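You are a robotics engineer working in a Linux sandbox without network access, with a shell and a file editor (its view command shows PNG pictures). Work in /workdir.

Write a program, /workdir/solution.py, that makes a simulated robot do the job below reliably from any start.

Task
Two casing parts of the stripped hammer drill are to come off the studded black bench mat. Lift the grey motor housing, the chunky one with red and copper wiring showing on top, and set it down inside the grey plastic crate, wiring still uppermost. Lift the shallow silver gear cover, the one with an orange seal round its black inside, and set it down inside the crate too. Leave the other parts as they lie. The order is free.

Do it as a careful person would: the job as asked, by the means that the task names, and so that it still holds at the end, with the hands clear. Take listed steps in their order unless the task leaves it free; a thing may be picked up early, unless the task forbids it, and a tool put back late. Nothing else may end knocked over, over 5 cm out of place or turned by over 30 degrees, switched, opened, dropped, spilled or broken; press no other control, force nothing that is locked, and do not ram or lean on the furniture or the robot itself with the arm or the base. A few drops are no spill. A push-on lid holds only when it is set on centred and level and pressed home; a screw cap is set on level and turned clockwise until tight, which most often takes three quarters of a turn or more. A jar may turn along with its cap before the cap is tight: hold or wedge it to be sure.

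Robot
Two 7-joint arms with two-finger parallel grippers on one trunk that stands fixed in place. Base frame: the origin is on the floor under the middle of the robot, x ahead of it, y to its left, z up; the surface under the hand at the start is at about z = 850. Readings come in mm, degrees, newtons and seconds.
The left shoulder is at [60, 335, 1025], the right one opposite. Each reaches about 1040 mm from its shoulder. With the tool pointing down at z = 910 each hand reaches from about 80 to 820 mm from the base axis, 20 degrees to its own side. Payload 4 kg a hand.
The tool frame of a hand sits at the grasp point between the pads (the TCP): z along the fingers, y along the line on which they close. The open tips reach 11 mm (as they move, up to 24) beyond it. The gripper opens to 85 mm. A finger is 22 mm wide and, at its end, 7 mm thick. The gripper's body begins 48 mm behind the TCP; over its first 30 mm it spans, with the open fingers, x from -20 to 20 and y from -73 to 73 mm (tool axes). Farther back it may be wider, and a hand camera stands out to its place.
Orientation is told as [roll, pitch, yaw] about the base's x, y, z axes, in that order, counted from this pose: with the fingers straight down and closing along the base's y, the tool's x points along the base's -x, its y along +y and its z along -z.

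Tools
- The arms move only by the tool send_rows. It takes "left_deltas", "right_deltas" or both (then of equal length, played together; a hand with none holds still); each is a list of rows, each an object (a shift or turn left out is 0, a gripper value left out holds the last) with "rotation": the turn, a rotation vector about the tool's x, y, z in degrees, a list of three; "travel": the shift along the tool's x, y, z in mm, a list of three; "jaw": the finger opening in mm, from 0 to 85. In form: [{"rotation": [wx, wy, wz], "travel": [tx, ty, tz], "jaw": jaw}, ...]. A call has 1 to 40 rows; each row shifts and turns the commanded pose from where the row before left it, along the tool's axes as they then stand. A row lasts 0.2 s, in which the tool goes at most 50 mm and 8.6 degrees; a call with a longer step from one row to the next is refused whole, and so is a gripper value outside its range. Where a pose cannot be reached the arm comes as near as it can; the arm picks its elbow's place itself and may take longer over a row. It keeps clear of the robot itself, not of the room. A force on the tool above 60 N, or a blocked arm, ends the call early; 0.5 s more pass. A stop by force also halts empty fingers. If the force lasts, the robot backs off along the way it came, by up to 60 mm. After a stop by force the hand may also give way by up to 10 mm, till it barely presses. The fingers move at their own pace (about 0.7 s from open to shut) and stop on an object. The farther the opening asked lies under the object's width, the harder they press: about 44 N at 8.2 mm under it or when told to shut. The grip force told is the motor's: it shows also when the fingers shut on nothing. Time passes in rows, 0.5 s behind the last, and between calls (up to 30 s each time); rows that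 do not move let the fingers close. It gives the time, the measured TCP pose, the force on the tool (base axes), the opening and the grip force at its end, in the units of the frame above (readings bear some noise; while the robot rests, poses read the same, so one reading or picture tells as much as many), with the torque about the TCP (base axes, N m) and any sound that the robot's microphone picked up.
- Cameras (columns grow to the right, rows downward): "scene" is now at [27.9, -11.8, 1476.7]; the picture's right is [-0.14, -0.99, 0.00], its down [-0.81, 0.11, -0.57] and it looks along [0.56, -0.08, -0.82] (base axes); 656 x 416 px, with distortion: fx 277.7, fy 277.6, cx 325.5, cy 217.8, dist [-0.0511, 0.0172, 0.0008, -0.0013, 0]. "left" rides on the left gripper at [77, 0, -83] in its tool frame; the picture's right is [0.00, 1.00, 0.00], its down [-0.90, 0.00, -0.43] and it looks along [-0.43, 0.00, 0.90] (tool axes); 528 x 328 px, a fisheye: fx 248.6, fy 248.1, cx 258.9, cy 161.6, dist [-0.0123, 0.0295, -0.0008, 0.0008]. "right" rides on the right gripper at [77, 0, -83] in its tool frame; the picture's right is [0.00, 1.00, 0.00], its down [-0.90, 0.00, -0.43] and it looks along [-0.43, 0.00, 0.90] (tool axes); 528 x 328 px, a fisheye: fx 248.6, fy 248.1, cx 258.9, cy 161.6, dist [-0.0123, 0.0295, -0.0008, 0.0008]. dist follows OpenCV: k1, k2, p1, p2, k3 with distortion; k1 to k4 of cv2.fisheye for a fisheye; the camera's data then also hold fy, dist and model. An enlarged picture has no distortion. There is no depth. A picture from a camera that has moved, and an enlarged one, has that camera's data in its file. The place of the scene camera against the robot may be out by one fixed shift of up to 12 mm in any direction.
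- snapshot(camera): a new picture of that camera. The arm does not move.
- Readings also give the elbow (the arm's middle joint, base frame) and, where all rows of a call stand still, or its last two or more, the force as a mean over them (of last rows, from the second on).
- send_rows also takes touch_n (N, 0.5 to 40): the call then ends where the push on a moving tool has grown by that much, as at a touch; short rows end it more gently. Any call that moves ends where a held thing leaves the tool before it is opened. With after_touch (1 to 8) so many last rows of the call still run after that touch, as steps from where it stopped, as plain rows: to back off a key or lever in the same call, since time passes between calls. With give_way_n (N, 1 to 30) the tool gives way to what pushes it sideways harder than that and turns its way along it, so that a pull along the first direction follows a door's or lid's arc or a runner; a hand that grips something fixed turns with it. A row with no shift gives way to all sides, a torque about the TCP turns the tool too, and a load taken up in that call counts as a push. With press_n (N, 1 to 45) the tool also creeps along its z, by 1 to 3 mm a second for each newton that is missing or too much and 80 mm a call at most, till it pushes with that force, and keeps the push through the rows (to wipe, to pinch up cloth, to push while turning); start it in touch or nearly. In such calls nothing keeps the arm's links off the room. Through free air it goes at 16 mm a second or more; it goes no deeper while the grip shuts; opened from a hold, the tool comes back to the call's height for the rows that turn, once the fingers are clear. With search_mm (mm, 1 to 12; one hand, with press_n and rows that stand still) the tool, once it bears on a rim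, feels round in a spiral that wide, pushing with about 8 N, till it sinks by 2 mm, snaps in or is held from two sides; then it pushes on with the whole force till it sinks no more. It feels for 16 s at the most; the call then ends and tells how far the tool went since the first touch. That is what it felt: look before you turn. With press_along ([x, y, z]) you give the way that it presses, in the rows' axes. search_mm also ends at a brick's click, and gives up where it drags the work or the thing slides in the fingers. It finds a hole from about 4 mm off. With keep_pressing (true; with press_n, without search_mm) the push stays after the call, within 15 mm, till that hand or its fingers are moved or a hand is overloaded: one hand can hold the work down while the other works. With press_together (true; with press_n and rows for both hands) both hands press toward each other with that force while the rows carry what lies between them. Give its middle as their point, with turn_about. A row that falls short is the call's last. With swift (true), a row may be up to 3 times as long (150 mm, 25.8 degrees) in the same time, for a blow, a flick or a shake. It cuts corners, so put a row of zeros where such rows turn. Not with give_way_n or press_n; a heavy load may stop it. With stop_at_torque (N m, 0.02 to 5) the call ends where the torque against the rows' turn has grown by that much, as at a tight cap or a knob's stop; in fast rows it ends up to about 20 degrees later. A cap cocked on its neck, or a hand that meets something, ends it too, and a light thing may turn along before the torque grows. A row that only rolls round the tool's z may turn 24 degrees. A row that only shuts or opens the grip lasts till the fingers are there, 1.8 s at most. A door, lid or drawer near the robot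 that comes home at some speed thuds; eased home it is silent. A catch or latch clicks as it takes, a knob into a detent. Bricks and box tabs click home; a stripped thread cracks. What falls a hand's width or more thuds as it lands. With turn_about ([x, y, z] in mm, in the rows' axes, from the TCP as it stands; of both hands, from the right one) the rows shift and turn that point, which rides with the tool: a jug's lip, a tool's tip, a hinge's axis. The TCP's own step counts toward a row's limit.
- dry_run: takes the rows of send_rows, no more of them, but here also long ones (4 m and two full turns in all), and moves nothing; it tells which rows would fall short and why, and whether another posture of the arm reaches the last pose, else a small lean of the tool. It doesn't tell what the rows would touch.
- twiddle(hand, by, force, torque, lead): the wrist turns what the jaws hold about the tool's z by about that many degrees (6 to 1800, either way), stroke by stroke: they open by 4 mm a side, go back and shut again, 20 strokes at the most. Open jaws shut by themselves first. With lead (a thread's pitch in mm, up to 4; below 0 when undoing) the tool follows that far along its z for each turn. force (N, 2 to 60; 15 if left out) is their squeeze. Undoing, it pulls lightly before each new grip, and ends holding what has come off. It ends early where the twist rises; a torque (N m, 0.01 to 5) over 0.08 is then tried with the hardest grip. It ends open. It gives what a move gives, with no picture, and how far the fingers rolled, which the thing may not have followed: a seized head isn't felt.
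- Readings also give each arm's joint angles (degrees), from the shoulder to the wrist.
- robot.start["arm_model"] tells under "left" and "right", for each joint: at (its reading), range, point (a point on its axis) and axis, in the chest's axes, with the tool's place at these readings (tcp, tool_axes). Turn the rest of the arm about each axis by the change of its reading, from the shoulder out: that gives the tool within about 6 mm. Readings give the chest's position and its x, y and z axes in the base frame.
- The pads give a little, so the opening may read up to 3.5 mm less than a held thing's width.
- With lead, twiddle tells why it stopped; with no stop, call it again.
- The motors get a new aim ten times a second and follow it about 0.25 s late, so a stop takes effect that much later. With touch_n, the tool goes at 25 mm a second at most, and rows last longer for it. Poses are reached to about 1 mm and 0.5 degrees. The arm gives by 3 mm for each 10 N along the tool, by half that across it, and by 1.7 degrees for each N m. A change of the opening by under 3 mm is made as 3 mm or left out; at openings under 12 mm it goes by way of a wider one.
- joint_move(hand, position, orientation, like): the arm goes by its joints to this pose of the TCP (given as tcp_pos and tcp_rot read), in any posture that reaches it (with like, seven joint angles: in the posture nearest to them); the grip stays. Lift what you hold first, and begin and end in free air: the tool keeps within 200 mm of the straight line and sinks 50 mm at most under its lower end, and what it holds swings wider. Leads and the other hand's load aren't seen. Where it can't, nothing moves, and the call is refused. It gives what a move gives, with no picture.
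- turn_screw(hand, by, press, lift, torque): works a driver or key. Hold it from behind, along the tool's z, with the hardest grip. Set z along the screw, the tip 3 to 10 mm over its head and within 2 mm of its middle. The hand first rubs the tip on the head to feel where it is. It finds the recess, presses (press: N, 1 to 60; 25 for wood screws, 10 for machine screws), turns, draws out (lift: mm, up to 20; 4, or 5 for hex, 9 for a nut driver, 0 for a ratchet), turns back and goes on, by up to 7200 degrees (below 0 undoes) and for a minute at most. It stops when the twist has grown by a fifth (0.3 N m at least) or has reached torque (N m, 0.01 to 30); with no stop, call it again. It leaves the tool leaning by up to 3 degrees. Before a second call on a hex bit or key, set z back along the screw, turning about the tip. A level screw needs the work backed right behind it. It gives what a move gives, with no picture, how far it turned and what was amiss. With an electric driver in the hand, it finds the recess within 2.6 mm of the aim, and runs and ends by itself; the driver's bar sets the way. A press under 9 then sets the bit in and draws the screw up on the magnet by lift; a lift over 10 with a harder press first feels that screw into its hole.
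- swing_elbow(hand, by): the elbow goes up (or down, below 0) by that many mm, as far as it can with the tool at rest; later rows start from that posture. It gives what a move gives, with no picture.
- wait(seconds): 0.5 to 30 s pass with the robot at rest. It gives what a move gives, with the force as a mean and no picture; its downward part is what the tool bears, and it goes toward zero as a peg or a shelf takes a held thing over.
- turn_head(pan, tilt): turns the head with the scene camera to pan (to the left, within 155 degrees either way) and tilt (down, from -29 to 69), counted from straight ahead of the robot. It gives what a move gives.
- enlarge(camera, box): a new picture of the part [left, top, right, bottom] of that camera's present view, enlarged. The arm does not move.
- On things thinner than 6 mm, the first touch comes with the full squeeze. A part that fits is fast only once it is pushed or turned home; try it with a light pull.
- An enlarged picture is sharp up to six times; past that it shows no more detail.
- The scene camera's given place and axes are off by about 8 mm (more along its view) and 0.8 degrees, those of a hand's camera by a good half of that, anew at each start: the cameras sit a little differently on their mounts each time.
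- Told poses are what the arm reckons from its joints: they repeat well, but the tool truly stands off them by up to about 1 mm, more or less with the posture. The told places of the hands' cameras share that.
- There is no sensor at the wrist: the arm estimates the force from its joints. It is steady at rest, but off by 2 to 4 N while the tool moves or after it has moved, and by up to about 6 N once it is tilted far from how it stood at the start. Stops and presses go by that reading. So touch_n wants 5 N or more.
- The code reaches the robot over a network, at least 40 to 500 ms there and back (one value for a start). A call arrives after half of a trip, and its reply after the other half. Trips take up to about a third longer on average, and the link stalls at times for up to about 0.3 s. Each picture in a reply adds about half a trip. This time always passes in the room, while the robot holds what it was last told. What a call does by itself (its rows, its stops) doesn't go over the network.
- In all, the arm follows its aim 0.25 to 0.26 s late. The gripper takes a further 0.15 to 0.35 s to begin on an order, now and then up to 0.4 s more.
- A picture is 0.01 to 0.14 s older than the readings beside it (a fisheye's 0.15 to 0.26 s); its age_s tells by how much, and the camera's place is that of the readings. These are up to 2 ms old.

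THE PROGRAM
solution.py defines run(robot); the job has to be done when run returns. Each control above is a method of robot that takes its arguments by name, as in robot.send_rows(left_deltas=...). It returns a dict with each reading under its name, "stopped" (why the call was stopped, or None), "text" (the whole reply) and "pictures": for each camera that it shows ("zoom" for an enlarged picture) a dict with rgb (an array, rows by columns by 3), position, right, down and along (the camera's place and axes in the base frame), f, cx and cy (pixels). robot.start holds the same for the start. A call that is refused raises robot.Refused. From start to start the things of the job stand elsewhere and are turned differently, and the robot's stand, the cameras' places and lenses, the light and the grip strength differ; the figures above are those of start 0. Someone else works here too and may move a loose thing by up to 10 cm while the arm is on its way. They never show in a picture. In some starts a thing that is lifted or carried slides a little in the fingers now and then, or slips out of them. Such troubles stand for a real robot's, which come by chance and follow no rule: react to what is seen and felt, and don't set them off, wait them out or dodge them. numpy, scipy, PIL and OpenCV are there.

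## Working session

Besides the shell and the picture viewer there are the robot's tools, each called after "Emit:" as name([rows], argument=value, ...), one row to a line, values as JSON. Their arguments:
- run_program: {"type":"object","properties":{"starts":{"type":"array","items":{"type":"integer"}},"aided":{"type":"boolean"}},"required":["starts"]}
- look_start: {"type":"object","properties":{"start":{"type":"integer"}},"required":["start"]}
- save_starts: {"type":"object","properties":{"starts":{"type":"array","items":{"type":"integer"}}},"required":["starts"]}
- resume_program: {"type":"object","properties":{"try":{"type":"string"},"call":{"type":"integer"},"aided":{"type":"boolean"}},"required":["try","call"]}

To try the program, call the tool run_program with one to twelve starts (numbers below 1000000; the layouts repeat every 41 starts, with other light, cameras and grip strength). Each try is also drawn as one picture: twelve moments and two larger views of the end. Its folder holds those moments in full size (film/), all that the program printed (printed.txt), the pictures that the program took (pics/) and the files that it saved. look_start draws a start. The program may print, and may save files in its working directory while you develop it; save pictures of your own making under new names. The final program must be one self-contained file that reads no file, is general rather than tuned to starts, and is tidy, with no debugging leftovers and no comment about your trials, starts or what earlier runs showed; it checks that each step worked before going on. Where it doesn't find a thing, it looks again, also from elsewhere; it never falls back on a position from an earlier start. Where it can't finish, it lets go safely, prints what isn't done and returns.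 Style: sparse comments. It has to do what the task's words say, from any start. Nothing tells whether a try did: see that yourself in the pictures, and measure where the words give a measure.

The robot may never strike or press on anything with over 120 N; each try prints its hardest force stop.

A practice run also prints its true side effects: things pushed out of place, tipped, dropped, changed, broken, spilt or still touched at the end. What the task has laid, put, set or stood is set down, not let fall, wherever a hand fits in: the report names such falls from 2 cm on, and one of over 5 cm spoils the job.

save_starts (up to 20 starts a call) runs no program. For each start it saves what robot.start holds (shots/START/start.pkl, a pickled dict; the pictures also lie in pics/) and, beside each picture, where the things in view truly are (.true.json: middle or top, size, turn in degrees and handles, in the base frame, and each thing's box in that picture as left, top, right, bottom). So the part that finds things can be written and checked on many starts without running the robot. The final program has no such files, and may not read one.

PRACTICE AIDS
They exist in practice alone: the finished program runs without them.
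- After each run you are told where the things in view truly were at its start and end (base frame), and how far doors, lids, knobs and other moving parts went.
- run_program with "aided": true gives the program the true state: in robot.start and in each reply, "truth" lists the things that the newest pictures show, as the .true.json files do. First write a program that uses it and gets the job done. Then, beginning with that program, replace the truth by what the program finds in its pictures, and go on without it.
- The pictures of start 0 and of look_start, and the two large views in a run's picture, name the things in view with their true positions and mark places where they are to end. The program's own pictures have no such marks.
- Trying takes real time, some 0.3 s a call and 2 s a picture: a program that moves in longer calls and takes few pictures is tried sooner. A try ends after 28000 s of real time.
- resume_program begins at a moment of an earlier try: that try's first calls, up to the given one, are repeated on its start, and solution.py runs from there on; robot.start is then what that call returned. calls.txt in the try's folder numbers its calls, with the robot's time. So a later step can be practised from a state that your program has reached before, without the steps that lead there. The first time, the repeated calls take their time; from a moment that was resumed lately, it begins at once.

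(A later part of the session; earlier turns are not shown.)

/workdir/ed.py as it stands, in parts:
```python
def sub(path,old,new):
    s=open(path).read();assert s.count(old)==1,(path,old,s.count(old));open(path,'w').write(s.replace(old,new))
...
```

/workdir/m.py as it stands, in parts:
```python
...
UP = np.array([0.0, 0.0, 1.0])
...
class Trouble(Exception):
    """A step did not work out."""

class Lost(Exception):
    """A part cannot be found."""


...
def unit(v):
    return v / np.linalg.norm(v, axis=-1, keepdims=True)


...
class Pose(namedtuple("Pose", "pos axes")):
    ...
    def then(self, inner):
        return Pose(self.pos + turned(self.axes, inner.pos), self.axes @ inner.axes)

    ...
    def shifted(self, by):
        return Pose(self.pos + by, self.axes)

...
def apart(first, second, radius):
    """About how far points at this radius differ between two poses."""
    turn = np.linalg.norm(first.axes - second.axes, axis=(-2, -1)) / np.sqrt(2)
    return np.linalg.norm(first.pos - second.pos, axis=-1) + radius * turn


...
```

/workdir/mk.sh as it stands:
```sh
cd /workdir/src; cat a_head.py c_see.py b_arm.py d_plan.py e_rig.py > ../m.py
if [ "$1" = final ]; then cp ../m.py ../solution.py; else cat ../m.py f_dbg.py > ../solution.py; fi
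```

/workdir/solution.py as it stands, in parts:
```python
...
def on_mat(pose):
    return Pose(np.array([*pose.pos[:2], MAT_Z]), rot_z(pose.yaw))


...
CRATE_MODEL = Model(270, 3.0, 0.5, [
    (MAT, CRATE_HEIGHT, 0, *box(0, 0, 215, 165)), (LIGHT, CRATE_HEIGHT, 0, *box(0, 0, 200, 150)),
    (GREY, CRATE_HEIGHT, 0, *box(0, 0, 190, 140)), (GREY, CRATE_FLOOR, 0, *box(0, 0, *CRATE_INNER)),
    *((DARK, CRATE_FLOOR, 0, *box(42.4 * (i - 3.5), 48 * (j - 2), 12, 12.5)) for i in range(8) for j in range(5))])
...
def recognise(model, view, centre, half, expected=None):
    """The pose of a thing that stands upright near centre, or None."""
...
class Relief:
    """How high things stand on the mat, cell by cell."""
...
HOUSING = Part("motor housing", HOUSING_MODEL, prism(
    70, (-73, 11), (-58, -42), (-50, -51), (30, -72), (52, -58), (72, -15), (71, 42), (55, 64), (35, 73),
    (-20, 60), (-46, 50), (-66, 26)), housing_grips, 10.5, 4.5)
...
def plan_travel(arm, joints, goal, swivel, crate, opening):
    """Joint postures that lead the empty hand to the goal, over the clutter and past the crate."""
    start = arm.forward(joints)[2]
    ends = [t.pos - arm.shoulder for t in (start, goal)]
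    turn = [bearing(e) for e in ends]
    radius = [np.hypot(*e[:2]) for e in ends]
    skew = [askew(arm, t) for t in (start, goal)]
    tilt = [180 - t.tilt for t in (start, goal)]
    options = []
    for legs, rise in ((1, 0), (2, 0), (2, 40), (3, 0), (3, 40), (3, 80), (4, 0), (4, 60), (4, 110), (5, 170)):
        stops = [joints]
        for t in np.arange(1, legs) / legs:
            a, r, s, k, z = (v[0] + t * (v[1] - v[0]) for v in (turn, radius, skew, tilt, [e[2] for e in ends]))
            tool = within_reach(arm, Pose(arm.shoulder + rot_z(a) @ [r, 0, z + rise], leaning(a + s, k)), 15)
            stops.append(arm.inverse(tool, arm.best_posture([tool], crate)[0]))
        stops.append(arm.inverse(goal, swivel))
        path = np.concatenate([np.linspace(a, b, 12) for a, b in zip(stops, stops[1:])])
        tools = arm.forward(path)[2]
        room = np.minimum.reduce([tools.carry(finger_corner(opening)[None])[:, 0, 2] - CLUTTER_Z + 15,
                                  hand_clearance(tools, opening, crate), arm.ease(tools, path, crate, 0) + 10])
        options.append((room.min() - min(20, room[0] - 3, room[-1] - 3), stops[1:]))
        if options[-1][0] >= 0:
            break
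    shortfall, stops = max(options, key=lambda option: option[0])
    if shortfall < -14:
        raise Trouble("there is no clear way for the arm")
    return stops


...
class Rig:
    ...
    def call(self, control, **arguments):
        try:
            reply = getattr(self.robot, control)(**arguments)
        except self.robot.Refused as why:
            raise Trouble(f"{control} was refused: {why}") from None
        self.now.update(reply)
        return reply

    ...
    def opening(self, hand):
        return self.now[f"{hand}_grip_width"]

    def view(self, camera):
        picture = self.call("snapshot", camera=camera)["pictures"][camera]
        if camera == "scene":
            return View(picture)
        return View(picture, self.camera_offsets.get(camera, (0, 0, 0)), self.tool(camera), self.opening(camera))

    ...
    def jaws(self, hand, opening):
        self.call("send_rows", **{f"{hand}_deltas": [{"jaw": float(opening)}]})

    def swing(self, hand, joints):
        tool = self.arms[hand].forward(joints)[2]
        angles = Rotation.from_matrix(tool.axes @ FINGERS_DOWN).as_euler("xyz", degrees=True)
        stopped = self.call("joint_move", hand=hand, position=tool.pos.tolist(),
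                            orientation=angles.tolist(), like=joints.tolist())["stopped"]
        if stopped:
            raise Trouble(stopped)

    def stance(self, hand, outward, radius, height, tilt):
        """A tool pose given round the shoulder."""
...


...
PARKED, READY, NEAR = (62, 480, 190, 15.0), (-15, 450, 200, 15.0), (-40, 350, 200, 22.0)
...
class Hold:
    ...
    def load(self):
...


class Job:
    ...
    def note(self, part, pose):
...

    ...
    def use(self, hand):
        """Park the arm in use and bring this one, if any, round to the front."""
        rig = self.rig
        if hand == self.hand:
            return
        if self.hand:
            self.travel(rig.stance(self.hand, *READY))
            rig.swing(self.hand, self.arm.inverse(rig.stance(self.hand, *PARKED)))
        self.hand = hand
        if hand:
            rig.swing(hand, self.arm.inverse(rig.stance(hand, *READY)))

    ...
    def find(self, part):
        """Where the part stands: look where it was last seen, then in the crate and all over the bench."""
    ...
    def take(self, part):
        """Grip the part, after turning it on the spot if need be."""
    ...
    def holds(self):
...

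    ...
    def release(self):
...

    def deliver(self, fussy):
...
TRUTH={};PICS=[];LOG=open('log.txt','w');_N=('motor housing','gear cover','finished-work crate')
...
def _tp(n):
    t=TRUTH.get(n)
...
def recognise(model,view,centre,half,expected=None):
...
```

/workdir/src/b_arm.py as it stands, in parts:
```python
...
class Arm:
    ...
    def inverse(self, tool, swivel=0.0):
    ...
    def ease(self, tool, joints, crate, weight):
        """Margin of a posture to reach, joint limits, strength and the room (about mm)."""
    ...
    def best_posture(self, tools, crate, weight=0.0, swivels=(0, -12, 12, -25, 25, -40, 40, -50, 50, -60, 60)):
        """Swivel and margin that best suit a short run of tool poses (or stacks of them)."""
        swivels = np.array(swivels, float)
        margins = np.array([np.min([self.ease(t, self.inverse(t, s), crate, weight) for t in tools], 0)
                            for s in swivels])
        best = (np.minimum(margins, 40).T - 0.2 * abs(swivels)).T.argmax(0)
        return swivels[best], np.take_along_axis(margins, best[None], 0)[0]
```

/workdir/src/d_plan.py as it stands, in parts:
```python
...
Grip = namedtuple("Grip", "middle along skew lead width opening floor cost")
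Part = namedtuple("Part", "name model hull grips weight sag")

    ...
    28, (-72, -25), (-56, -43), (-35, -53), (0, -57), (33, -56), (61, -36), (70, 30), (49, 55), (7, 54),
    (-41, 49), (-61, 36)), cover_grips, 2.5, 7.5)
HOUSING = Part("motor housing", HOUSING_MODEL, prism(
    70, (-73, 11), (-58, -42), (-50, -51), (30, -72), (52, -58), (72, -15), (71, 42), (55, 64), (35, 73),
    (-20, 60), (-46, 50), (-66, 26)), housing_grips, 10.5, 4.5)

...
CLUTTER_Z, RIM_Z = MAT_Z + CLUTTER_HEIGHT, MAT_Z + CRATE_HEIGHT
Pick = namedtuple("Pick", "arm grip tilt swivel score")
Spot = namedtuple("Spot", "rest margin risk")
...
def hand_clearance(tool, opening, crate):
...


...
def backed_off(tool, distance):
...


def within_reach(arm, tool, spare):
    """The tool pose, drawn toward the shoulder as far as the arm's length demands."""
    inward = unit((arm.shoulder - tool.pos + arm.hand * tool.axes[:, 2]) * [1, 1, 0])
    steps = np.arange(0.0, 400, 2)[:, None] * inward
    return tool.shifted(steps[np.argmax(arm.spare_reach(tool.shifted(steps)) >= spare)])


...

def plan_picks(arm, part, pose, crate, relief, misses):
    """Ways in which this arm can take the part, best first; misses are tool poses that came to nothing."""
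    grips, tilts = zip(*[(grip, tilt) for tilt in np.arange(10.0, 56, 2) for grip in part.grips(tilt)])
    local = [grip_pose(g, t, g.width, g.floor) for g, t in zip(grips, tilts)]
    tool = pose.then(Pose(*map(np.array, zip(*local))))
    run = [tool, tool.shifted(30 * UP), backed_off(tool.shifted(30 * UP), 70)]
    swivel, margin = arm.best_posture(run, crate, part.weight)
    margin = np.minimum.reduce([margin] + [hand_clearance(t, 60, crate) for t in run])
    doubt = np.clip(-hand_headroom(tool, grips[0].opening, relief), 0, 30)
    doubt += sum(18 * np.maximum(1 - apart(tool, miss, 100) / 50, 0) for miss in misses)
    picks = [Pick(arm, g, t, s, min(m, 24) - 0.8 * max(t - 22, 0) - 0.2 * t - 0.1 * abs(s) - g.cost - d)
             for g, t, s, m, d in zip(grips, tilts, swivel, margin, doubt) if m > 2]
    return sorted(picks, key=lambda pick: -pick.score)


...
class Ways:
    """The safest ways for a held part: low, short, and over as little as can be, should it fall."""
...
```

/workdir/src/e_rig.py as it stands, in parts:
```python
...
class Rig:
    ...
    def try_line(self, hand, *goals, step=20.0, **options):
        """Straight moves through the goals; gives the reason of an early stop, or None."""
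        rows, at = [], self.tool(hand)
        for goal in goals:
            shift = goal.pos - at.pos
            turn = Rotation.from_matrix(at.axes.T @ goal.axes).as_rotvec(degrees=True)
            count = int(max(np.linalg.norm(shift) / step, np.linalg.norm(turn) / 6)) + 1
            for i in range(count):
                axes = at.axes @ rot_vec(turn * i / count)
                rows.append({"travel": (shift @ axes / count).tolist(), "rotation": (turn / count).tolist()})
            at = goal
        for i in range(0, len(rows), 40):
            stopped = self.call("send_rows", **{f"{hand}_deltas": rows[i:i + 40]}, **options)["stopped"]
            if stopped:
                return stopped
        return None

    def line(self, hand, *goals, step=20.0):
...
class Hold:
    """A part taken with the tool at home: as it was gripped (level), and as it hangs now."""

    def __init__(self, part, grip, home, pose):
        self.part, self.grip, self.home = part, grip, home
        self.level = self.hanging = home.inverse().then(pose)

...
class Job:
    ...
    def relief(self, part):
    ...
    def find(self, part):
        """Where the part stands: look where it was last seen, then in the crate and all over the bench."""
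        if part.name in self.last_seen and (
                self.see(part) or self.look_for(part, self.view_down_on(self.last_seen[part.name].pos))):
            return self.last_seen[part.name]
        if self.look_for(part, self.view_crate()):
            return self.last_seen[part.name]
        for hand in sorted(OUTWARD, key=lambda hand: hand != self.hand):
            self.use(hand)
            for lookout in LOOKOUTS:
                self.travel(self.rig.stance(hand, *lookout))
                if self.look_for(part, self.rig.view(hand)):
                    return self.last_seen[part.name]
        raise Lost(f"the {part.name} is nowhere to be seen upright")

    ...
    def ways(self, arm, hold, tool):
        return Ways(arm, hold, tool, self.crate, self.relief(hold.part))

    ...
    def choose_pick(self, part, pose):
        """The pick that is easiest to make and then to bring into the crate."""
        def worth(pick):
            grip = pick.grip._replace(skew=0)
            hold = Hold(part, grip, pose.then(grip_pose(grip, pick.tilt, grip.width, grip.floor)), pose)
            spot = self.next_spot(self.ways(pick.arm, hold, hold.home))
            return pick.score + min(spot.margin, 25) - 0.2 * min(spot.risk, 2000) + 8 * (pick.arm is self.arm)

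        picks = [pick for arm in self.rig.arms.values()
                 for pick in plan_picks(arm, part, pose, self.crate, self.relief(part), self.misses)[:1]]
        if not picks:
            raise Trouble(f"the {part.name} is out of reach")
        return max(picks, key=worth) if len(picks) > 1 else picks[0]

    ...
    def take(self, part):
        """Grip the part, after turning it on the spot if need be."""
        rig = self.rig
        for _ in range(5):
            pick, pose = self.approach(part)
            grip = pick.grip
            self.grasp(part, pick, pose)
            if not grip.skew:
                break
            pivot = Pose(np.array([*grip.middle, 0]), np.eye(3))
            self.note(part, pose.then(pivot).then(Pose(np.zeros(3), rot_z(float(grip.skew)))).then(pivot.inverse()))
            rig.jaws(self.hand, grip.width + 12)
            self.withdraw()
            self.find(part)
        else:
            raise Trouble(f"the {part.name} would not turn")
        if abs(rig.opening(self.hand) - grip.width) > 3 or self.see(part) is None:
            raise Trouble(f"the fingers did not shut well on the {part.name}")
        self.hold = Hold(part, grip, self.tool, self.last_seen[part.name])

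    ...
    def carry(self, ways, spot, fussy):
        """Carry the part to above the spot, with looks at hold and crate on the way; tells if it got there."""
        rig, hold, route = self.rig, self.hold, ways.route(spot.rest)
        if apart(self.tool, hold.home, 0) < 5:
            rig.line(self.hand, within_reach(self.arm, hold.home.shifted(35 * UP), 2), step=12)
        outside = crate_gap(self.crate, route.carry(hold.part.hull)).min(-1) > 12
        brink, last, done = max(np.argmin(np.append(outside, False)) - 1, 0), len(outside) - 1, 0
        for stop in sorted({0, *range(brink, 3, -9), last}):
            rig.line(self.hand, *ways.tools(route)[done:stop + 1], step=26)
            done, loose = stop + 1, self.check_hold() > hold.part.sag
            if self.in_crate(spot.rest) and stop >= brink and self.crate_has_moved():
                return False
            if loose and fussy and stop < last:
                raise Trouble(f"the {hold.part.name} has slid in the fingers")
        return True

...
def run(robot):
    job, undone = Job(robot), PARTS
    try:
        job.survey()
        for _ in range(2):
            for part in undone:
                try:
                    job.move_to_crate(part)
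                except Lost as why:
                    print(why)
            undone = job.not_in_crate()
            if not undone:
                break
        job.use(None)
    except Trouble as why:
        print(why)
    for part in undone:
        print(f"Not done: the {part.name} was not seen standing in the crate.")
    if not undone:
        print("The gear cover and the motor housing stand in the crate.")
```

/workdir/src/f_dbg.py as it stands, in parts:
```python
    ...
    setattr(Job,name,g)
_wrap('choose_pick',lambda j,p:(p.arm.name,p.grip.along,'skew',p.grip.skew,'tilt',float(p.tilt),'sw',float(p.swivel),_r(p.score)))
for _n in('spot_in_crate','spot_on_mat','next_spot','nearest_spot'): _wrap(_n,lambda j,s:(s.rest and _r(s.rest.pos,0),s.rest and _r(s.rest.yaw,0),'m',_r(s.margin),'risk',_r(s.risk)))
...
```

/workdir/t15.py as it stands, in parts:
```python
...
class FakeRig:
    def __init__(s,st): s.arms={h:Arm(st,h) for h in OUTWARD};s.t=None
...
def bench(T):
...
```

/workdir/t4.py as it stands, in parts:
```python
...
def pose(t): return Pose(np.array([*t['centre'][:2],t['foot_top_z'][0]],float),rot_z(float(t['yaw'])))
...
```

```bash
cd /workdir && cat ed.py mk.sh && cat > /tmp/e1.py <<'E'
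import sys;sys.path.insert(0,'/workdir')
from ed import *
sub(A,'''class Lost(Exception):
    """A part cannot be found."""''','''class Hopeless(Exception):
    """A part cannot be found or cannot be reached."""''')
sub(D,'"name model hull grips weight sag"','"name model hull grips weight sag swing"')
sub(D,'cover_grips, 2.5, 7.5)','cover_grips, 2.5, 7.5, 0)')
sub(D,'housing_grips, 10.5, 4.5)','housing_grips, 10.5, 4.5, 16)')
sub(D,'"arm grip tilt swivel score"','"arm grip tilt swivel pull score"')
sub(D,'''def within_reach(''','''def drawn_back(tool, distance):
    return tool.shifted(-distance * unit(tool.axes[..., 2] * [1, 1, 0]))


def within_reach(''')
sub(D,'''def plan_picks(arm, part, pose, crate, relief, misses):
    """Ways in which this arm can take the part, best first; misses are tool poses that came to nothing."""
''','''def plan_pick(arm, part, pose, crate, relief, misses):
    """The best way for this arm to take the part, or None; misses are tool poses that came to nothing.

    The part is pulled back by as much as its foot swings out, and further if it is too far off to lift."""
''')
sub(D,'''    run = [tool, tool.shifted(30 * UP), backed_off(tool.shifted(30 * UP), 70)]
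    swivel, margin = arm.best_posture(run, crate, part.weight)
    margin = np.minimum.reduce([margin] + [hand_clearance(t, 60, crate) for t in run])
    doubt =''','''    doubt =''')
sub(D,'''    picks = [Pick(arm, g, t, s, min(m, 24) - 0.8 * max(t - 22, 0) - 0.2 * t - 0.1 * abs(s) - g.cost - d)
             for g, t, s, m, d in zip(grips, tilts, swivel, margin, doubt) if m > 2]
    return sorted(picks, key=lambda pick: -pick.score)
''','''    for pull in part.swing + np.arange(0, 100, 20):
        run = [tool, backed_off(tool.shifted(30 * UP), 70), drawn_back(tool.shifted(30 * UP), pull)]
        swivel, margin = arm.best_posture(run, crate, np.array([0, 0, part.weight]))
        margin = np.minimum.reduce([margin] + [hand_clearance(t, 60, crate) for t in run])
        picks = [Pick(arm, g, t, s, pull, min(m, 24) - 0.8 * max(t - 22, 0) - 0.2 * t - 0.1 * abs(s) - g.cost - d)
                 for g, t, s, m, d in zip(grips, tilts, swivel, margin, doubt + pull) if m > 2]
        if picks:
            return max(picks, key=lambda pick: pick.score)
    return None
''')
sub(B,'''        margins = np.array([np.min([self.ease(t, self.inverse(t, s), crate, weight) for t in tools], 0)
                            for s in swivels])''','''        loaded = list(zip(tools, np.broadcast_to(weight, len(tools))))
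        margins = np.array([np.min([self.ease(t, self.inverse(t, s), crate, w) for t, w in loaded], 0)
                            for s in swivels])''')
sub(E,'np.linalg.norm(turn) / 6)','np.linalg.norm(turn) / 8)')
sub(E,'''    def __init__(self, part, grip, home, pose):
        self.part, self.grip, self.home = part, grip, home
''','''    def __init__(self, part, pick, home, pose):
        self.part, self.grip, self.pull, self.home = part, pick.grip, pick.pull, home
''')
sub(E,'''        raise Lost(f"the {part.name} is nowhere''','''        self.last_seen.pop(part.name, None)
        raise Hopeless(f"the {part.name} is nowhere''')
sub(E,'except Lost as why','except Hopeless as why')
sub(E,'''        return Ways(arm, hold, tool, self.crate''','''        if apart(tool, hold.home, 0) < 5:
            tool = drawn_back(tool, hold.pull)
        return Ways(arm, hold, tool, self.crate''')
sub(E,'hold = Hold(part, grip, pose.then(grip_pose','hold = Hold(part, pick, pose.then(grip_pose')
sub(E,'''        picks = [pick for arm in self.rig.arms.values()
                 for pick in plan_picks(arm, part, pose, self.crate, self.relief(part), self.misses)[:1]]
        if not picks:
            raise Trouble(''','''        picks = [plan_pick(arm, part, pose, self.crate, self.relief(part), self.misses)
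                 for arm in self.rig.arms.values()]
        picks = [pick for pick in picks if pick]
        if not picks:
            raise Hopeless(''')
sub(E,'Hold(part, grip, self.tool,','Hold(part, pick, self.tool,')
sub(E,'''            rig.line(self.hand, within_reach(self.arm, hold.home.shifted(35 * UP), 2), step=12)
''','''            rig.line(self.hand, drawn_back(hold.home.shifted(8 * UP), hold.pull - hold.part.swing),
                     within_reach(self.arm, drawn_back(hold.home.shifted(35 * UP), hold.pull), 2), step=12)
''')
sub(E,'[done:stop + 1], step=26)','[done:stop + 1], step=36)')
sub('/workdir/src/f_dbg.py',"'sw',float(p.swivel),","'sw',float(p.swivel),'pull',int(p.pull),")
E
python /tmp/e1.py && sh mk.sh && cat t15.py
```

```text
def sub(path,old,new):
    s=open(path).read();assert s.count(old)==1,(path,old,s.count(old));open(path,'w').write(s.replace(old,new))
A,C,B,D,E='src/a_head.py','src/c_see.py','src/b_arm.py','src/d_plan.py','src/e_rig.py'
cd /workdir/src; cat a_head.py c_see.py b_arm.py d_plan.py e_rig.py > ../m.py
if [ "$1" = final ]; then cp ../m.py ../solution.py; else cat ../m.py f_dbg.py > ../solution.py; fi
# offline plan over all layouts
from vt import *
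from t4 import load,pose
from t13 import disp,colz
import sys
from multiprocessing import Pool
class FakeRig:
    def __init__(s,st): s.arms={h:Arm(st,h) for h in OUTWARD};s.t=None
    def tool(s,h): return s.t
def bench(T):
    pts=pickle.load(open('runs/032_start0/surf.pkl','rb'));_,T0=load(0)
    out=[pose(T0[p.name]).carry(p.hull) for p in PARTS]+[pose(T0['finished-work crate']).carry(prism(0,*box(0,0,*CRATE_OUTER)))]
    R=Relief.measured(pts,out);H=R.heights.copy();P=R.PLACES
    H[(P[...,0]<560)&(P[...,0]>190)&(P[...,1]<220)&(P[...,1]>-600)&(H>95)]=0
    d=(pose(T['motor housing']).pos-pose(T0['motor housing']).pos)[:2]/8
    return Relief(ndimage.shift(H,d,order=0,mode='nearest'))
def one(s):
    st,T=load(s)
    if 'motor housing' not in T or 'finished-work crate' not in T or 'gear cover' not in T: return None
    j=Job.__new__(Job);j.rig=FakeRig(st);j.hand='right';j.hold=None;j.misses=[];j.crate=on_mat(pose(T['finished-work crate']));j.bench=bench(T)
    j.last_seen={p.name:on_mat(pose(T[p.name])) for p in PARTS}
    im=cv2.resize(disp(colz(j.bench.heights.T))//2,None,fx=3,fy=3,interpolation=cv2.INTER_NEAREST)
    px=lambda p:np.int32(np.stack([(650-p[...,1])/8*3,(1100-p[...,0])/8*3],-1))
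    cv2.polylines(im,[px(j.crate.carry(prism(0,*box(0,0,*CRATE_OUTER))))],True,(255,255,255),1)
    txt=f'{s:2d}'
    for part in PARTS:
        txt+=' || '
        try:
          for k in range(7):
            p=j.last_seen[part.name];pk=j.choose_pick(part,p);g=pk.grip;j.hand=pk.arm.name
            txt+=f'{j.hand[0]}{pk.tilt:.0f}'
            if g.skew:
                pv=Pose(np.array([*g.middle,0]),np.eye(3));j.note(part,p.then(pv).then(Pose(np.zeros(3),rot_z(g.skew*0.75))).then(pv.inverse()));txt+='s ';continue
            j.rig.t=p.then(grip_pose(g,pk.tilt,g.width,g.floor));j.hold=Hold(part,g,j.rig.t,p)
            t=time.time();w=j.ways(pk.arm,j.hold,j.rig.t);sp=j.next_spot(w);r=w.route(sp.rest);tl=w.tools(r)
            TL=Pose(np.array([t.pos for t in tl]),np.array([t.axes for t in tl]));mg=pk.arm.best_posture([TL],j.crate,part.weight)[1]
            rim=(wall_distance(j.crate,r.carry(part.hull)).min(-1)<5);L=np.linalg.norm(np.diff(r.pos,axis=0),axis=1)
            txt+=f'>({sp.rest.pos[0]:.0f},{sp.rest.pos[1]:.0f}) m{sp.margin:.0f} r{sp.risk:.0f} L{L.sum():.0f} pm{mg.min():.0f} '
            cv2.polylines(im,[px(r.pos)],False,(0,255,255) if part is COVER else (255,128,255),2)
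            for q in(p,sp.rest): cv2.polylines(im,[px(q.carry(part.hull))],True,(0,255,255) if part is COVER else (255,128,255),1)
            for t_,q in zip(tl[::3],r.pos[::3]): cv2.line(im,tuple(px(t_.pos).tolist()),tuple(px(t_.pos-40*unit(t_.axes[:,2]*[1,1,0])).tolist()),(255,255,255),1)
            j.note(part,sp.rest);j.hold=None
            if j.in_crate(sp.rest): break
        except Trouble as e: txt+='TROUBLE '+str(e)
    cv2.putText(im,str(s),(5,25),0,0.8,(255,255,255),2)
    return txt,im[20:350,40:490]
if __name__=='__main__':
    S=[int(a) for a in sys.argv[1:]] or [s for s in range(40) if s!=20]
    R=[r for r in Pool(2).map(one,S) if r]
    for r in R: print(r[0])
    pickle.dump(R,open('v/plans.pkl','wb'));mont.mont([r[1].copy() for r in R[:12]],4,'v/a.png',1)
```

```bash
cd /workdir && sed -i 's/Hold(part,g,j.rig.t,p)/Hold(part,pk,j.rig.t,p)/; s/except Trouble as e/except (Trouble,Hopeless) as e/' t15.py && time python t15.py 13 8 24 16 17 25 10 11; cat src/f_exp.py
```

```text
13 || r36s r38>(393,-381) m33 r316 L630 pm25  || l54>(390,60) m33 r524 L751 pm11 l10>(379,-210) m36 r299 L287 pm19 
 8 || l52s r40s r40>(399,-391) m33 r323 L637 pm18  || l50>(370,40) m27 r537 L870 pm14 l10>(363,-222) m32 r302 L278 pm21 
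24 || r48s r54>(613,-416) m15 r337 L464 pm3  || l52>(450,-100) m32 r548 L912 pm20 r10>(447,-378) m34 r299 L299 pm34 
16 || l42>(630,-280) m30 r368 L302 pm14 r10>(359,-447) m30 r293 L373 pm43  || l36>(370,0) m30 r530 L841 pm9 l10>(323,-256) m16 r305 L266 pm13 
17 || r42s r46>(530,-329) m20 r303 L505 pm15  || l34>(410,0) m37 r533 L864 pm18 r10>(377,-277) m32 r315 L290 pm58 
25 || r20s l36>(630,-220) m22 r358 L220 pm19 l18>(320,-190) m28 r280 L321 pm13  || l24>(350,80) m34 r520 L784 pm17 r10>(360,-350) m33 r542 L476 pm50 
10 || l46>(488,-356) m24 r310 L543 pm8  || l34>(390,-40) m32 r538 L906 pm18 r10>(324,-339) m32 r314 L323 pm32 
11 || l48>(434,-356) m30 r305 L522 pm3  || l36>(350,-60) m34 r538 L908 pm9 r10>(286,-396) m30 r382 L366 pm34 
def run(robot):
    for t in robot.start.get('truth') or []: TRUTH[t['name']]=t
    job=Job(robot);rig=job.rig;job.survey()
    for h in('right','left'):
        job.use(h)
        for st in(READY,LOOKOUTS[0]):
            job.travel(rig.stance(h,*st));T=rig.tool(h)
            for k in(0,1,2,3):
                if k: rig.line(h,T.shifted(T.axes[:,1]*25*k+np.array([-8.*k,0,0])))
                rig.view(h)
    _pk.dump(PICS,open('pics.pkl','wb'))
real	0m52.529s
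user	1m33.946s
sys	0m8.185s
```

```bash
cd /workdir && cat > src/f_exp.py <<'E'
def run(robot):
    for t in robot.start.get('truth') or []: TRUTH[t['name']]=t
    job=Job(robot);rig=job.rig
    try:
        for hand, arm in rig.arms.items():
            rig.line(hand, rig.tool(hand).shifted(max(1200 - rig.tool(hand).pos[2], 1) * UP), step=40)
            rig.swing(hand, arm.inverse(rig.stance(hand, *PARKED)))
        job.crate=on_mat(_tp(_N[2]));job.crate_from_head=recognise(CRATE_MODEL, rig.view("scene"), job.crate.pos, 100,job.crate)
        job.bench=Relief(np.load('/workdir/runs/033_start13/bench.npy'))
        job.note(HOUSING,_tp(_N[0]));job.use('left');rig.camera_offsets['left']=np.array([1.5,0.9,-3.0])
        job.take(HOUSING)
        rig.line('left',drawn_back(job.tool.shifted(6*UP),-30),step=8)
        job.release()
        job.find(HOUSING)
        job.take(HOUSING);job.deliver(True)
    except Trouble as e: print(e)
    _pk.dump(PICS,open('pics.pkl','wb'))
E
sh mk.sh; cat src/f_exp.py >> solution.py
```

```text
(no output)
```

Emit:
run_program(starts=[13], aided=true)

```text
start 13: the program ran to its end; ended at 49 s after 20 calls; force stops 0; side effects: none; picture: runs/034_start13/film.png
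truly, at the start (base frame, mm): motor housing middle [872.0, 136.0, 894.0], turned -90.0 degrees; parts crate top [366.0, -290.0, 862.0], turned 88.0 degrees; gear cover middle [921.0, -174.0, 865.0], turned 86.0 degrees; finished-work crate middle [366.0, -290.0, 935.0], turned 88.0 degrees; small digital scale tare button middle [439.0, 585.0, 759.0], slid to -0.0 (shut 0.0, open 2.0); hammer cord middle [630.0, 376.0, 862.0]; hammer gear case middle [670.0, -44.0, 894.0], turned -67.0 degrees; crank gear in the case middle [614.0, 56.0, 917.0], turned to -0.0 degrees (shut 0.0, open 360.0); small digital scale middle [525.0, 640.0, 749.0], turned -90.0 degrees
truly, at the end (base frame, mm): motor housing middle [890.0, 130.0, 894.0], turned -90.0 degrees; parts crate top [366.0, -290.0, 862.0], turned 88.0 degrees; gear cover middle [921.0, -174.0, 865.0], turned 86.0 degrees; 150 mm driver bit middle [998.0, 95.0, 853.0], turned -75.0 degrees; flange screw middle [841.0, 36.0, 856.0], turned -150.0 degrees; ribbed clamp block middle [809.0, 227.0, 858.0], turned -90.0 degrees; motor cover middle [925.0, -13.0, 873.0], turned -90.0 degrees; thick 185 mm driver bit middle [1040.0, 119.0, 853.0], turned -43.0 degrees; 160 mm driver bit middle [935.0, 2.0, 853.0], turned 87.0 degrees; flat steel drift middle [1035.0, 66.0, 853.0], turned -62.0 degrees; long hex bolt middle [768.0, 233.0, 856.0], turned -116.0 degrees; hammer side handle middle [939.0, 287.0, 869.0], turned -90.0 degrees; thin 185 mm driver bit middle [1004.0, 29.0, 853.0], turned 111.0 degrees; cordless detail sander middle [1079.0, 182.0, 1081.0], turned 5.0 degrees; flange screw middle [792.0, -6.0, 856.0], turned 94.0 degrees; hammer armature middle [696.0, 109.0, 893.0], turned to -0.0 degrees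 (shut 0.0, open 360.0)
truly, parts that move: small digital scale tare button slides from 0 (shut) to 2 (open) mm: -0 at the start, -0 to -0 on the way, -0 at the end; crank gear in the case turns from 0 (shut) to 360 (open) degrees: -0 at the start, -0 to -0 on the way, -0 at the end; ball bearing started in its seat slides from 0 (shut) to 6 (open) mm: 0 at the start, 0 to 0 on the way, 0 at the end; hammer armature turns from 0 (shut) to 360 (open) degrees: -0 at the start, -0 to -0 on the way, -0 at the end
there is no clear way for the arm
```

```bash
cd /workdir; cut -c1-230 runs/034_start13/log.txt
```

```text
1.0 send_rows left [365.0, 502.2, 1199.5] [0.1, 0.0, -0.1] F [-0.4, -2.7, -2.5] w 85.3 0.1 q [-6, 6, 28, 73, -3, 102, -147]  
9.3 joint_move left [285.2, 753.8, 1214.1] [0.1, 14.9, -117.8] F [1.0, -2.1, -2.0] w 85.3 0.1 q [-62, 13, 1, 62, 0, 90, 0]  
10.8 send_rows right [449.0, -305.7, 1200.2] [0.1, -0.1, -0.1] F [-0.1, -0.7, -0.9] w 85.3 0.0 q [-40, 25, -77, 64, 26, 108, 152]  
19.3 joint_move right [285.4, -753.9, 1214.8] [0.0, 14.9, 117.8] F [0.8, -0.1, -0.5] w 85.3 0.1 q [-62, 13, 0, 62, 0, 90, 0]  
19.3 pic 0 scene [('motor', [872.0, 136.0, 894.0], -90.0, 0), ('gear ', [921.0, -174.0, 865.0], 86.0, 0), ('finis', [366.0, -290.0, 935.0], 88.0, 0)]
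   saw finis [0.8] ([366.8, -301.6, 860.1], 88.3) ('err', [0.8, -11.6, 10.1], 0.3)
24.4 joint_move left [494.2, 213.6, 1225.0] [0.1, 14.9, 164.9] F [-0.2, -2.6, -1.5] w 85.3 0.1 q [13, 9, -2, 65, 0, 91, 0]  
   choose_pick ('left', np.float64(75.6), 'skew', 0, 'tilt', 54.0, 'sw', 60.0, 'pull', 16, -38.0)
30.6 joint_move left [806.4, 160.4, 1018.5] [-0.2, 53.9, 165.5] F [-1.6, -4.3, -1.8] w 85.3 0.0 q [-22, 57, -72, 84, 103, 42, -65]  
31.9 send_rows left [806.2, 159.5, 1018.5] [-0.3, 54.0, 165.4] F [-1.3, -4.2, -1.9] w 60.5 0.1 q [-22, 57, -72, 84, 103, 42, -65]  
31.9 pic 1 left [('motor', [872.0, 136.0, 894.0], -90.0, 0), ('gear ', [921.0, -174.0, 865.0], 86.0, 0), ('finis', [366.0, -290.0, 935.0], 88.0, 0)]
   saw motor [0.59] ([868.7, 133.4, 850.2], -90.1) ('err', [-3.3, -2.6, 0.2], -0.1)
34.8 send_rows left [868.8, 140.1, 968.6] [0.5, 53.9, 165.6] F [-0.4, -4.4, -1.0] w 60.5 0.0 q [-15, 66, -68, 71, 104, 40, -59]  
34.8 pic 2 left [('motor', [872.0, 136.0, 894.0], -90.0, 0), ('gear ', [921.0, -174.0, 865.0], 86.0, 0), ('finis', [366.0, -290.0, 935.0], 88.0, 0)]
   saw motor [0.58] ([868.2, 134.2, 851.0], -90.3) ('err', [-3.8, -1.8, 1.0], -0.3)
36.3 send_rows left [868.9, 141.4, 963.6] [-0.3, 54.0, 165.4] F [-0.7, -4.2, -1.7] w 60.5 0.1 q [-15, 66, -68, 72, 105, 40, -60]  
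40.2 send_rows left [868.8, 141.2, 940.7] [-0.1, 54.3, 165.0] F [-0.1, -4.1, -0.8] w 60.5 0.4 q [-15, 67, -66, 73, 109, 38, -64] stopped in row 16 (left hand): the force on the tool changed by as much as was asked; the  
41.1 send_rows left [868.4, 141.4, 940.7] [0.0, 53.9, 165.0] F [0.5, -4.5, 1.6] w 60.5 0.1 q [-15, 67, -66, 73, 108, 38, -63]  
42.9 send_rows left [867.4, 142.2, 941.9] [-0.1, 53.9, 165.2] F [-1.0, -3.7, 2.4] w 52.4 20.4 q [-15, 67, -66, 73, 108, 38, -63]  
42.9 pic 3 left [('motor', [872.0, 136.0, 894.0], -90.0, 0), ('gear ', [921.0, -174.0, 865.0], 86.0, 0), ('finis', [366.0, -290.0, 935.0], 88.0, 0)]
   saw motor [0.58] ([868.6, 133.7, 850.8], -90.1) ('err', [-3.4, -2.3, 0.8], -0.1)
45.1 send_rows left [893.9, 135.3, 944.4] [-0.7, 53.3, 164.8] F [-7.7, -1.4, 0.3] w 52.4 20.3 q [-12, 68, -66, 65, 102, 38, -55]  
47.2 send_rows left [894.3, 135.3, 944.5] [-1.0, 53.0, 164.5] F [-1.2, -4.6, -1.4] w 59.8 0.3 q [-12, 68, -66, 65, 102, 38, -54]  
48.5 send_rows left [896.2, 134.8, 984.2] [0.4, 53.9, 165.5] F [-1.1, -4.6, -2.7] w 59.8 0.1 q [-12, 66, -68, 63, 97, 39, -50]  
48.5 pic 4 left [('motor', [890.0, 130.0, 894.0], -90.0, 0), ('gear ', [921.0, -174.0, 865.0], 86.0, 0), ('finis', [366.0, -290.0, 935.0], 88.0, 0)]
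   saw motor [0.56] ([887.1, 127.1, 850.8], -90.2) ('err', [-2.9, -2.9, 0.8], -0.2)
   choose_pick ('left', np.float64(77.0), 'skew', 0, 'tilt', 50.0, 'sw', -50.0, 'pull', 16, -56.9)
```

```bash
cd /workdir && cat > /tmp/e2.py <<'E'
import sys;sys.path.insert(0,'/workdir')
from ed import *
sub(D,'''    """Joint postures that lead the empty hand to the goal, over the clutter and past the crate."""''','''    """Joint postures that lead the empty hand to the goal, over the clutter and past the crate, or None."""''')
sub(D,'''    if shortfall < -14:
        raise Trouble("there is no clear way for the arm")
    return stops''','''    return stops if shortfall > -14 else None''')
sub(E,'''        rig = self.rig
        if swivel is None:
            swivel = self.arm.best_posture([goal], self.crate)[0]
        for joints in plan_travel(self.arm, rig.joints(self.hand), goal, swivel, self.crate, rig.opening(self.hand)):
            rig.swing(self.hand, joints)
''','''        """Bring the empty hand to the goal, by way of the ready stance if there is no direct way."""
        def go(tool, elbow):
            stops = plan_travel(self.arm, rig.joints(self.hand), tool, elbow, self.crate, rig.opening(self.hand))
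            for joints in stops or []:
                rig.swing(self.hand, joints)
            return stops

        rig = self.rig
        if swivel is None:
            swivel = self.arm.best_posture([goal], self.crate)[0]
        if not (go(goal, swivel) or go(rig.stance(self.hand, *READY), 0.0) and go(goal, swivel)):
            raise Trouble("there is no clear way for the arm")
''')
E
python /tmp/e2.py && sh mk.sh && sed -i 's/job.tool.shifted(6\*UP),-30)/job.tool.shifted(6*UP),-50)/' src/f_exp.py && cat src/f_exp.py >> solution.py
```

```text
(no output)
```

Emit:
run_program(starts=[13], aided=true)

```text
start 13: the program ran to its end; ended at 87 s after 37 calls; force stops 0; side effects: motor housing was let fall 5 cm into its place; picture: runs/035_start13/film.png
truly, at the start (base frame, mm): motor housing middle [872.0, 136.0, 894.0], turned -90.0 degrees; parts crate top [366.0, -290.0, 862.0], turned 88.0 degrees; gear cover middle [921.0, -174.0, 865.0], turned 86.0 degrees; finished-work crate middle [366.0, -290.0, 935.0], turned 88.0 degrees; small digital scale tare button middle [439.0, 585.0, 759.0], slid to -0.0 (shut 0.0, open 2.0); hammer cord middle [630.0, 376.0, 862.0]; hammer gear case middle [670.0, -44.0, 894.0], turned -67.0 degrees; crank gear in the case middle [614.0, 56.0, 917.0], turned to -0.0 degrees (shut 0.0, open 360.0); small digital scale middle [525.0, 640.0, 749.0], turned -90.0 degrees
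truly, at the end (base frame, mm): motor housing middle [595.0, 341.0, 900.0], turned -71.0 degrees; parts crate top [366.0, -290.0, 862.0], turned 88.0 degrees; gear cover middle [921.0, -174.0, 865.0], turned 86.0 degrees; hammer cord middle [630.0, 376.0, 861.0]; hammer plug middle [585.0, 214.0, 866.0], turned -62.0 degrees; cord clamp middle [704.0, 330.0, 853.0], turned -90.0 degrees; long hex bolt middle [768.0, 233.0, 856.0], turned -116.0 degrees; oval bearing flange middle [789.0, 309.0, 856.0], turned -90.0 degrees; hammer armature middle [696.0, 109.0, 893.0], turned to -0.0 degrees (shut 0.0, open 360.0); crank gear in the case middle [614.0, 56.0, 917.0], turned to -0.0 degrees (shut 0.0, open 360.0); wired suppressor middle [815.0, 345.0, 857.0], turned -90.0 degrees; ribbed clamp block middle [809.0, 227.0, 858.0], turned -90.0 degrees; rubber grommet middle [844.0, 314.0, 857.0], turned -62.0 degrees; hammer gear case middle [670.0, -44.0, 894.0], turned -67.0 degrees; hammer trigger middle [893.0, 393.0, 883.0], slid to -0.0 (shut 0.0, open 5.0); hammer rear handle middle [878.0, 434.0, 879.0], turned -90.0 degrees
truly, parts that move: small digital scale tare button slides from 0 (shut) to 2 (open) mm: -0 at the start, -0 to -0 on the way, -0 at the end; crank gear in the case turns from 0 (shut) to 360 (open) degrees: -0 at the start, -0 to -0 on the way, -0 at the end; ball bearing started in its seat slides from 0 (shut) to 6 (open) mm: 0 at the start, 0 to 0 on the way, 0 at the end; hammer armature turns from 0 (shut) to 360 (open) degrees: -0 at the start, -0 to -0 on the way, -0 at the end; sander switch slides from 0 (shut) to 7 (open) mm: 0 at the start, 0 to 0 on the way, 0 at the end; hammer trigger slides from 0 (shut) to 5 (open) mm: -0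 at the start, -0 to -0 on the way, -0 at the end
stopped in row 7 (left hand): the held thing left the tool; the commanded pose is now the measured one
```

```bash
cd /workdir; cut -c1-200 runs/035_start13/log.txt | grep -v " pic " | sed -n '15,$p'
```

```text
41.8 send_rows left [867.9, 140.0, 940.8] [0.2, 53.8, 165.3] F [1.5, -4.1, 1.4] w 60.5 0.1 q [-15, 67, -66, 73, 108, 38, -63]  
43.6 send_rows left [867.9, 142.1, 941.5] [0.0, 53.9, 165.4] F [-1.1, -2.0, 3.5] w 52.4 20.9 q [-15, 67, -66, 73, 108, 38, -64]  
   saw motor [0.58] ([869.0, 133.9, 850.6], -90.2) ('err', [-3.0, -2.1, 0.6], -0.2)
46.5 send_rows left [913.7, 129.4, 944.3] [0.1, 53.3, 165.5] F [-8.7, -2.5, 1.3] w 52.4 20.9 q [-10, 70, -66, 59, 99, 38, -50]  
48.3 send_rows left [914.0, 129.5, 944.0] [-0.1, 53.4, 165.2] F [-1.3, -4.8, -1.7] w 59.8 0.2 q [-10, 70, -66, 59, 99, 38, -49]  
49.6 send_rows left [916.3, 128.0, 983.1] [0.8, 53.4, 165.8] F [-0.2, -4.5, -1.1] w 59.8 0.1 q [-9, 68, -68, 56, 93, 40, -43]  
   saw motor [0.55] ([906.3, 121.4, 850.7], -90.2) ('err', [-2.7, -1.6, 0.7], -0.2)
   choose_pick ('left', np.float64(77.0), 'skew', 0, 'tilt', 50.0, 'sw', -50.0, 'pull', 36, -69.7)
56.4 joint_move left [494.5, 213.1, 1224.5] [-0.1, 14.9, 165.1] F [-1.0, -1.3, -1.9] w 59.8 0.1 q [14, 9, -2, 65, 0, 90, 0]  
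61.2 joint_move left [845.4, 142.5, 1024.0] [0.1, 49.8, 166.6] F [-0.6, -4.0, -0.9] w 59.8 0.0 q [41, 51, 60, 72, -79, 39, 49]  
62.1 send_rows left [845.2, 142.2, 1024.4] [0.1, 49.9, 166.7] F [-0.6, -3.9, -0.8] w 59.8 0.0 q [41, 51, 60, 72, -79, 39, 49]  
   saw motor [0.59] ([906.4, 121.6, 850.5], -90.1) ('err', [-2.6, -1.4, 0.5], -0.1)
65.2 send_rows left [908.5, 128.7, 969.4] [0.2, 49.9, 167.2] F [-0.8, -4.7, -0.6] w 59.8 0.0 q [34, 62, 57, 57, -79, 38, 41]  
   saw motor [0.59] ([906.2, 121.9, 851.5], -90.3) ('err', [-2.8, -1.1, 1.5], -0.3)
66.8 send_rows left [908.2, 128.0, 963.8] [0.2, 49.9, 167.2] F [-0.7, -4.1, -1.0] w 59.8 0.1 q [35, 62, 58, 58, -81, 38, 42]  
70.6 send_rows left [907.4, 128.2, 940.7] [-0.6, 50.2, 166.2] F [-1.4, -4.9, 0.9] w 60.5 0.4 q [35, 63, 55, 60, -83, 35, 46] stopped in row 16 (left hand): the force on the tool changed by as much as 
71.5 send_rows left [907.6, 128.3, 940.8] [0.0, 50.4, 166.7] F [-0.8, -4.0, 2.2] w 60.5 0.1 q [34, 63, 55, 60, -83, 35, 47]  
73.3 send_rows left [907.6, 129.5, 941.7] [-0.5, 50.5, 166.3] F [-2.0, -3.6, 3.4] w 52.7 20.4 q [34, 63, 55, 60, -83, 35, 47]  
   saw motor [0.55] ([906.4, 122.1, 851.0], -90.2) ('err', [-3.6, -0.9, 1.0], -0.2)
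   spot_in_crate ([363.0, -380.0, 862.0], 178.0, 'm', 18.0, 'risk', 500.4)
   spot_on_mat ([390.0, 60.0, 850.0], -165.0, 'm', 32.8, 'risk', 183.3)
   next_spot ([390.0, 60.0, 850.0], -165.0, 'm', 32.8, 'risk', 513.3)
78.2 send_rows left [873.1, 136.7, 974.5] [-0.1, 49.7, 166.5] F [-0.4, -4.2, -13.1] w 51.3 16.9 q [37, 56, 55, 68, -81, 36, 50]  
79.4 send_rows left [872.1, 139.6, 1026.3] [-0.5, 50.4, 166.2] F [-0.8, -4.3, -14.5] w 50.7 17.7 q [38, 54, 60, 65, -78, 41, 44]  
   held 0.62 [891.6, 125.4, 930.8] tilt 10.9
   check_hold 3.8
83.5 send_rows left [723.2, 261.7, 1012.2] [-0.4, 50.9, 166.2] F [-1.1, -3.6, -12.9] w 50.7 17.1 q [38, 34, 56, 104, -97, 36, 90]  
   held 0.58 [737.9, 250.7, 916.4] tilt 7.7
   check_hold 4.1
86.6 send_rows left [549.8, 328.2, 1007.1] [-0.4, 50.7, 165.8] F [-0.9, -4.4, -1.5] w 0.0 13.2 q [41, 12, 63, 133, -102, 34, 120] stopped in row 7 (left hand): the held thing left the tool; the comman
```

```bash
cd /workdir && cat > src/f_exp.py <<'E'
def run(robot):
    for t in robot.start.get('truth') or []: TRUTH[t['name']]=t
    job=Job(robot);rig=job.rig
    try:
        for hand, arm in rig.arms.items():
            rig.line(hand, rig.tool(hand).shifted(max(1200 - rig.tool(hand).pos[2], 1) * UP), step=40)
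            rig.swing(hand, arm.inverse(rig.stance(hand, *PARKED)))
        job.crate=on_mat(_tp(_N[2]));job.crate_from_head=recognise(CRATE_MODEL, rig.view("scene"), job.crate.pos, 100,job.crate)
        job.bench=Relief(np.load('/workdir/runs/033_start13/bench.npy'))
        job.note(HOUSING,_tp(_N[0]));job.use('left');rig.camera_offsets['left']=np.array([1.5,0.9,-3.0])
        job.take(HOUSING)
        T=job.tool;rig.jaws('left',60);rig.line('left',T.shifted(8*UP),step=4);rig.jaws('left',0)
        z=job.tool
        for k in range(1,15):
            rig.call('send_rows',left_deltas=[{'travel':(np.array([0,0,-1.2])@job.tool.axes).tolist()},{},{}])
        rig.jaws('left',60);rig.line('left',T.shifted(28*UP));rig.line('left',T,step=4);rig.jaws('left',0)
        rig.line('left',drawn_back(T.shifted(35*UP),16),step=12);rig.view('left')
        for amp in (10,20,30,45):
            ax=job.tool.axes;u=(np.array([0,0,amp*1.])@ax)
            rig.call('send_rows',left_deltas=[{'travel':u.tolist()},{'travel':(-u).tolist()},{'travel':u.tolist()},{'travel':(-u).tolist()},{}]);rig.view('left')
            if not job.holds(): break
    except Trouble as e: print(e)
    _pk.dump(PICS,open('pics.pkl','wb'))
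E
sh mk.sh; cat src/f_exp.py >> solution.py
```

```text
(no output)
```

Emit:
run_program(starts=[13], aided=true)

```text
start 13: the program ran to its end; ended at 71 s after 35 calls; force stops 0; side effects: none; picture: runs/036_start13/film.png
truly, at the start (base frame, mm): motor housing middle [872.0, 136.0, 894.0], turned -90.0 degrees; parts crate top [366.0, -290.0, 862.0], turned 88.0 degrees; gear cover middle [921.0, -174.0, 865.0], turned 86.0 degrees; finished-work crate middle [366.0, -290.0, 935.0], turned 88.0 degrees; small digital scale tare button middle [439.0, 585.0, 759.0], slid to -0.0 (shut 0.0, open 2.0); hammer cord middle [630.0, 376.0, 862.0]; hammer gear case middle [670.0, -44.0, 894.0], turned -67.0 degrees; crank gear in the case middle [614.0, 56.0, 917.0], turned to -0.0 degrees (shut 0.0, open 360.0); small digital scale middle [525.0, 640.0, 749.0], turned -90.0 degrees
truly, at the end (base frame, mm): motor housing middle [872.0, 135.0, 894.0], turned -90.0 degrees; parts crate top [366.0, -290.0, 862.0], turned 88.0 degrees; gear cover middle [921.0, -174.0, 865.0], turned 86.0 degrees; ribbed clamp block middle [809.0, 227.0, 858.0], turned -90.0 degrees; flange screw middle [841.0, 36.0, 856.0], turned -150.0 degrees; 150 mm driver bit middle [998.0, 95.0, 853.0], turned -75.0 degrees; long hex bolt middle [768.0, 233.0, 856.0], turned -116.0 degrees; hammer armature middle [696.0, 109.0, 893.0], turned to -0.0 degrees (shut 0.0, open 360.0); motor cover middle [925.0, -13.0, 873.0], turned -90.0 degrees; 160 mm driver bit middle [935.0, 2.0, 853.0], turned 87.0 degrees; flange screw middle [792.0, -6.0, 856.0], turned 94.0 degrees; hammer side handle middle [939.0, 287.0, 869.0], turned -90.0 degrees; thick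 185 mm driver bit middle [1040.0, 119.0, 853.0], turned -43.0 degrees; rubber grommet middle [844.0, 314.0, 857.0], turned -62.0 degrees; oval bearing flange middle [789.0, 309.0, 856.0], turned -90.0 degrees; flange screw middle [817.0, -37.0, 856.0], turned 178.0 degrees
truly, parts that move: small digital scale tare button slides from 0 (shut) to 2 (open) mm: -0 at the start, -0 to -0 on the way, -0 at the end; crank gear in the case turns from 0 (shut) to 360 (open) degrees: -0 at the start, -0 to -0 on the way, -0 at the end; ball bearing started in its seat slides from 0 (shut) to 6 (open) mm: 0 at the start, 0 to 0 on the way, 0 at the end; hammer armature turns from 0 (shut) to 360 (open) degrees: -0 at the start, -0 to -0 on the way, -0 at the end
the arm fell short
```

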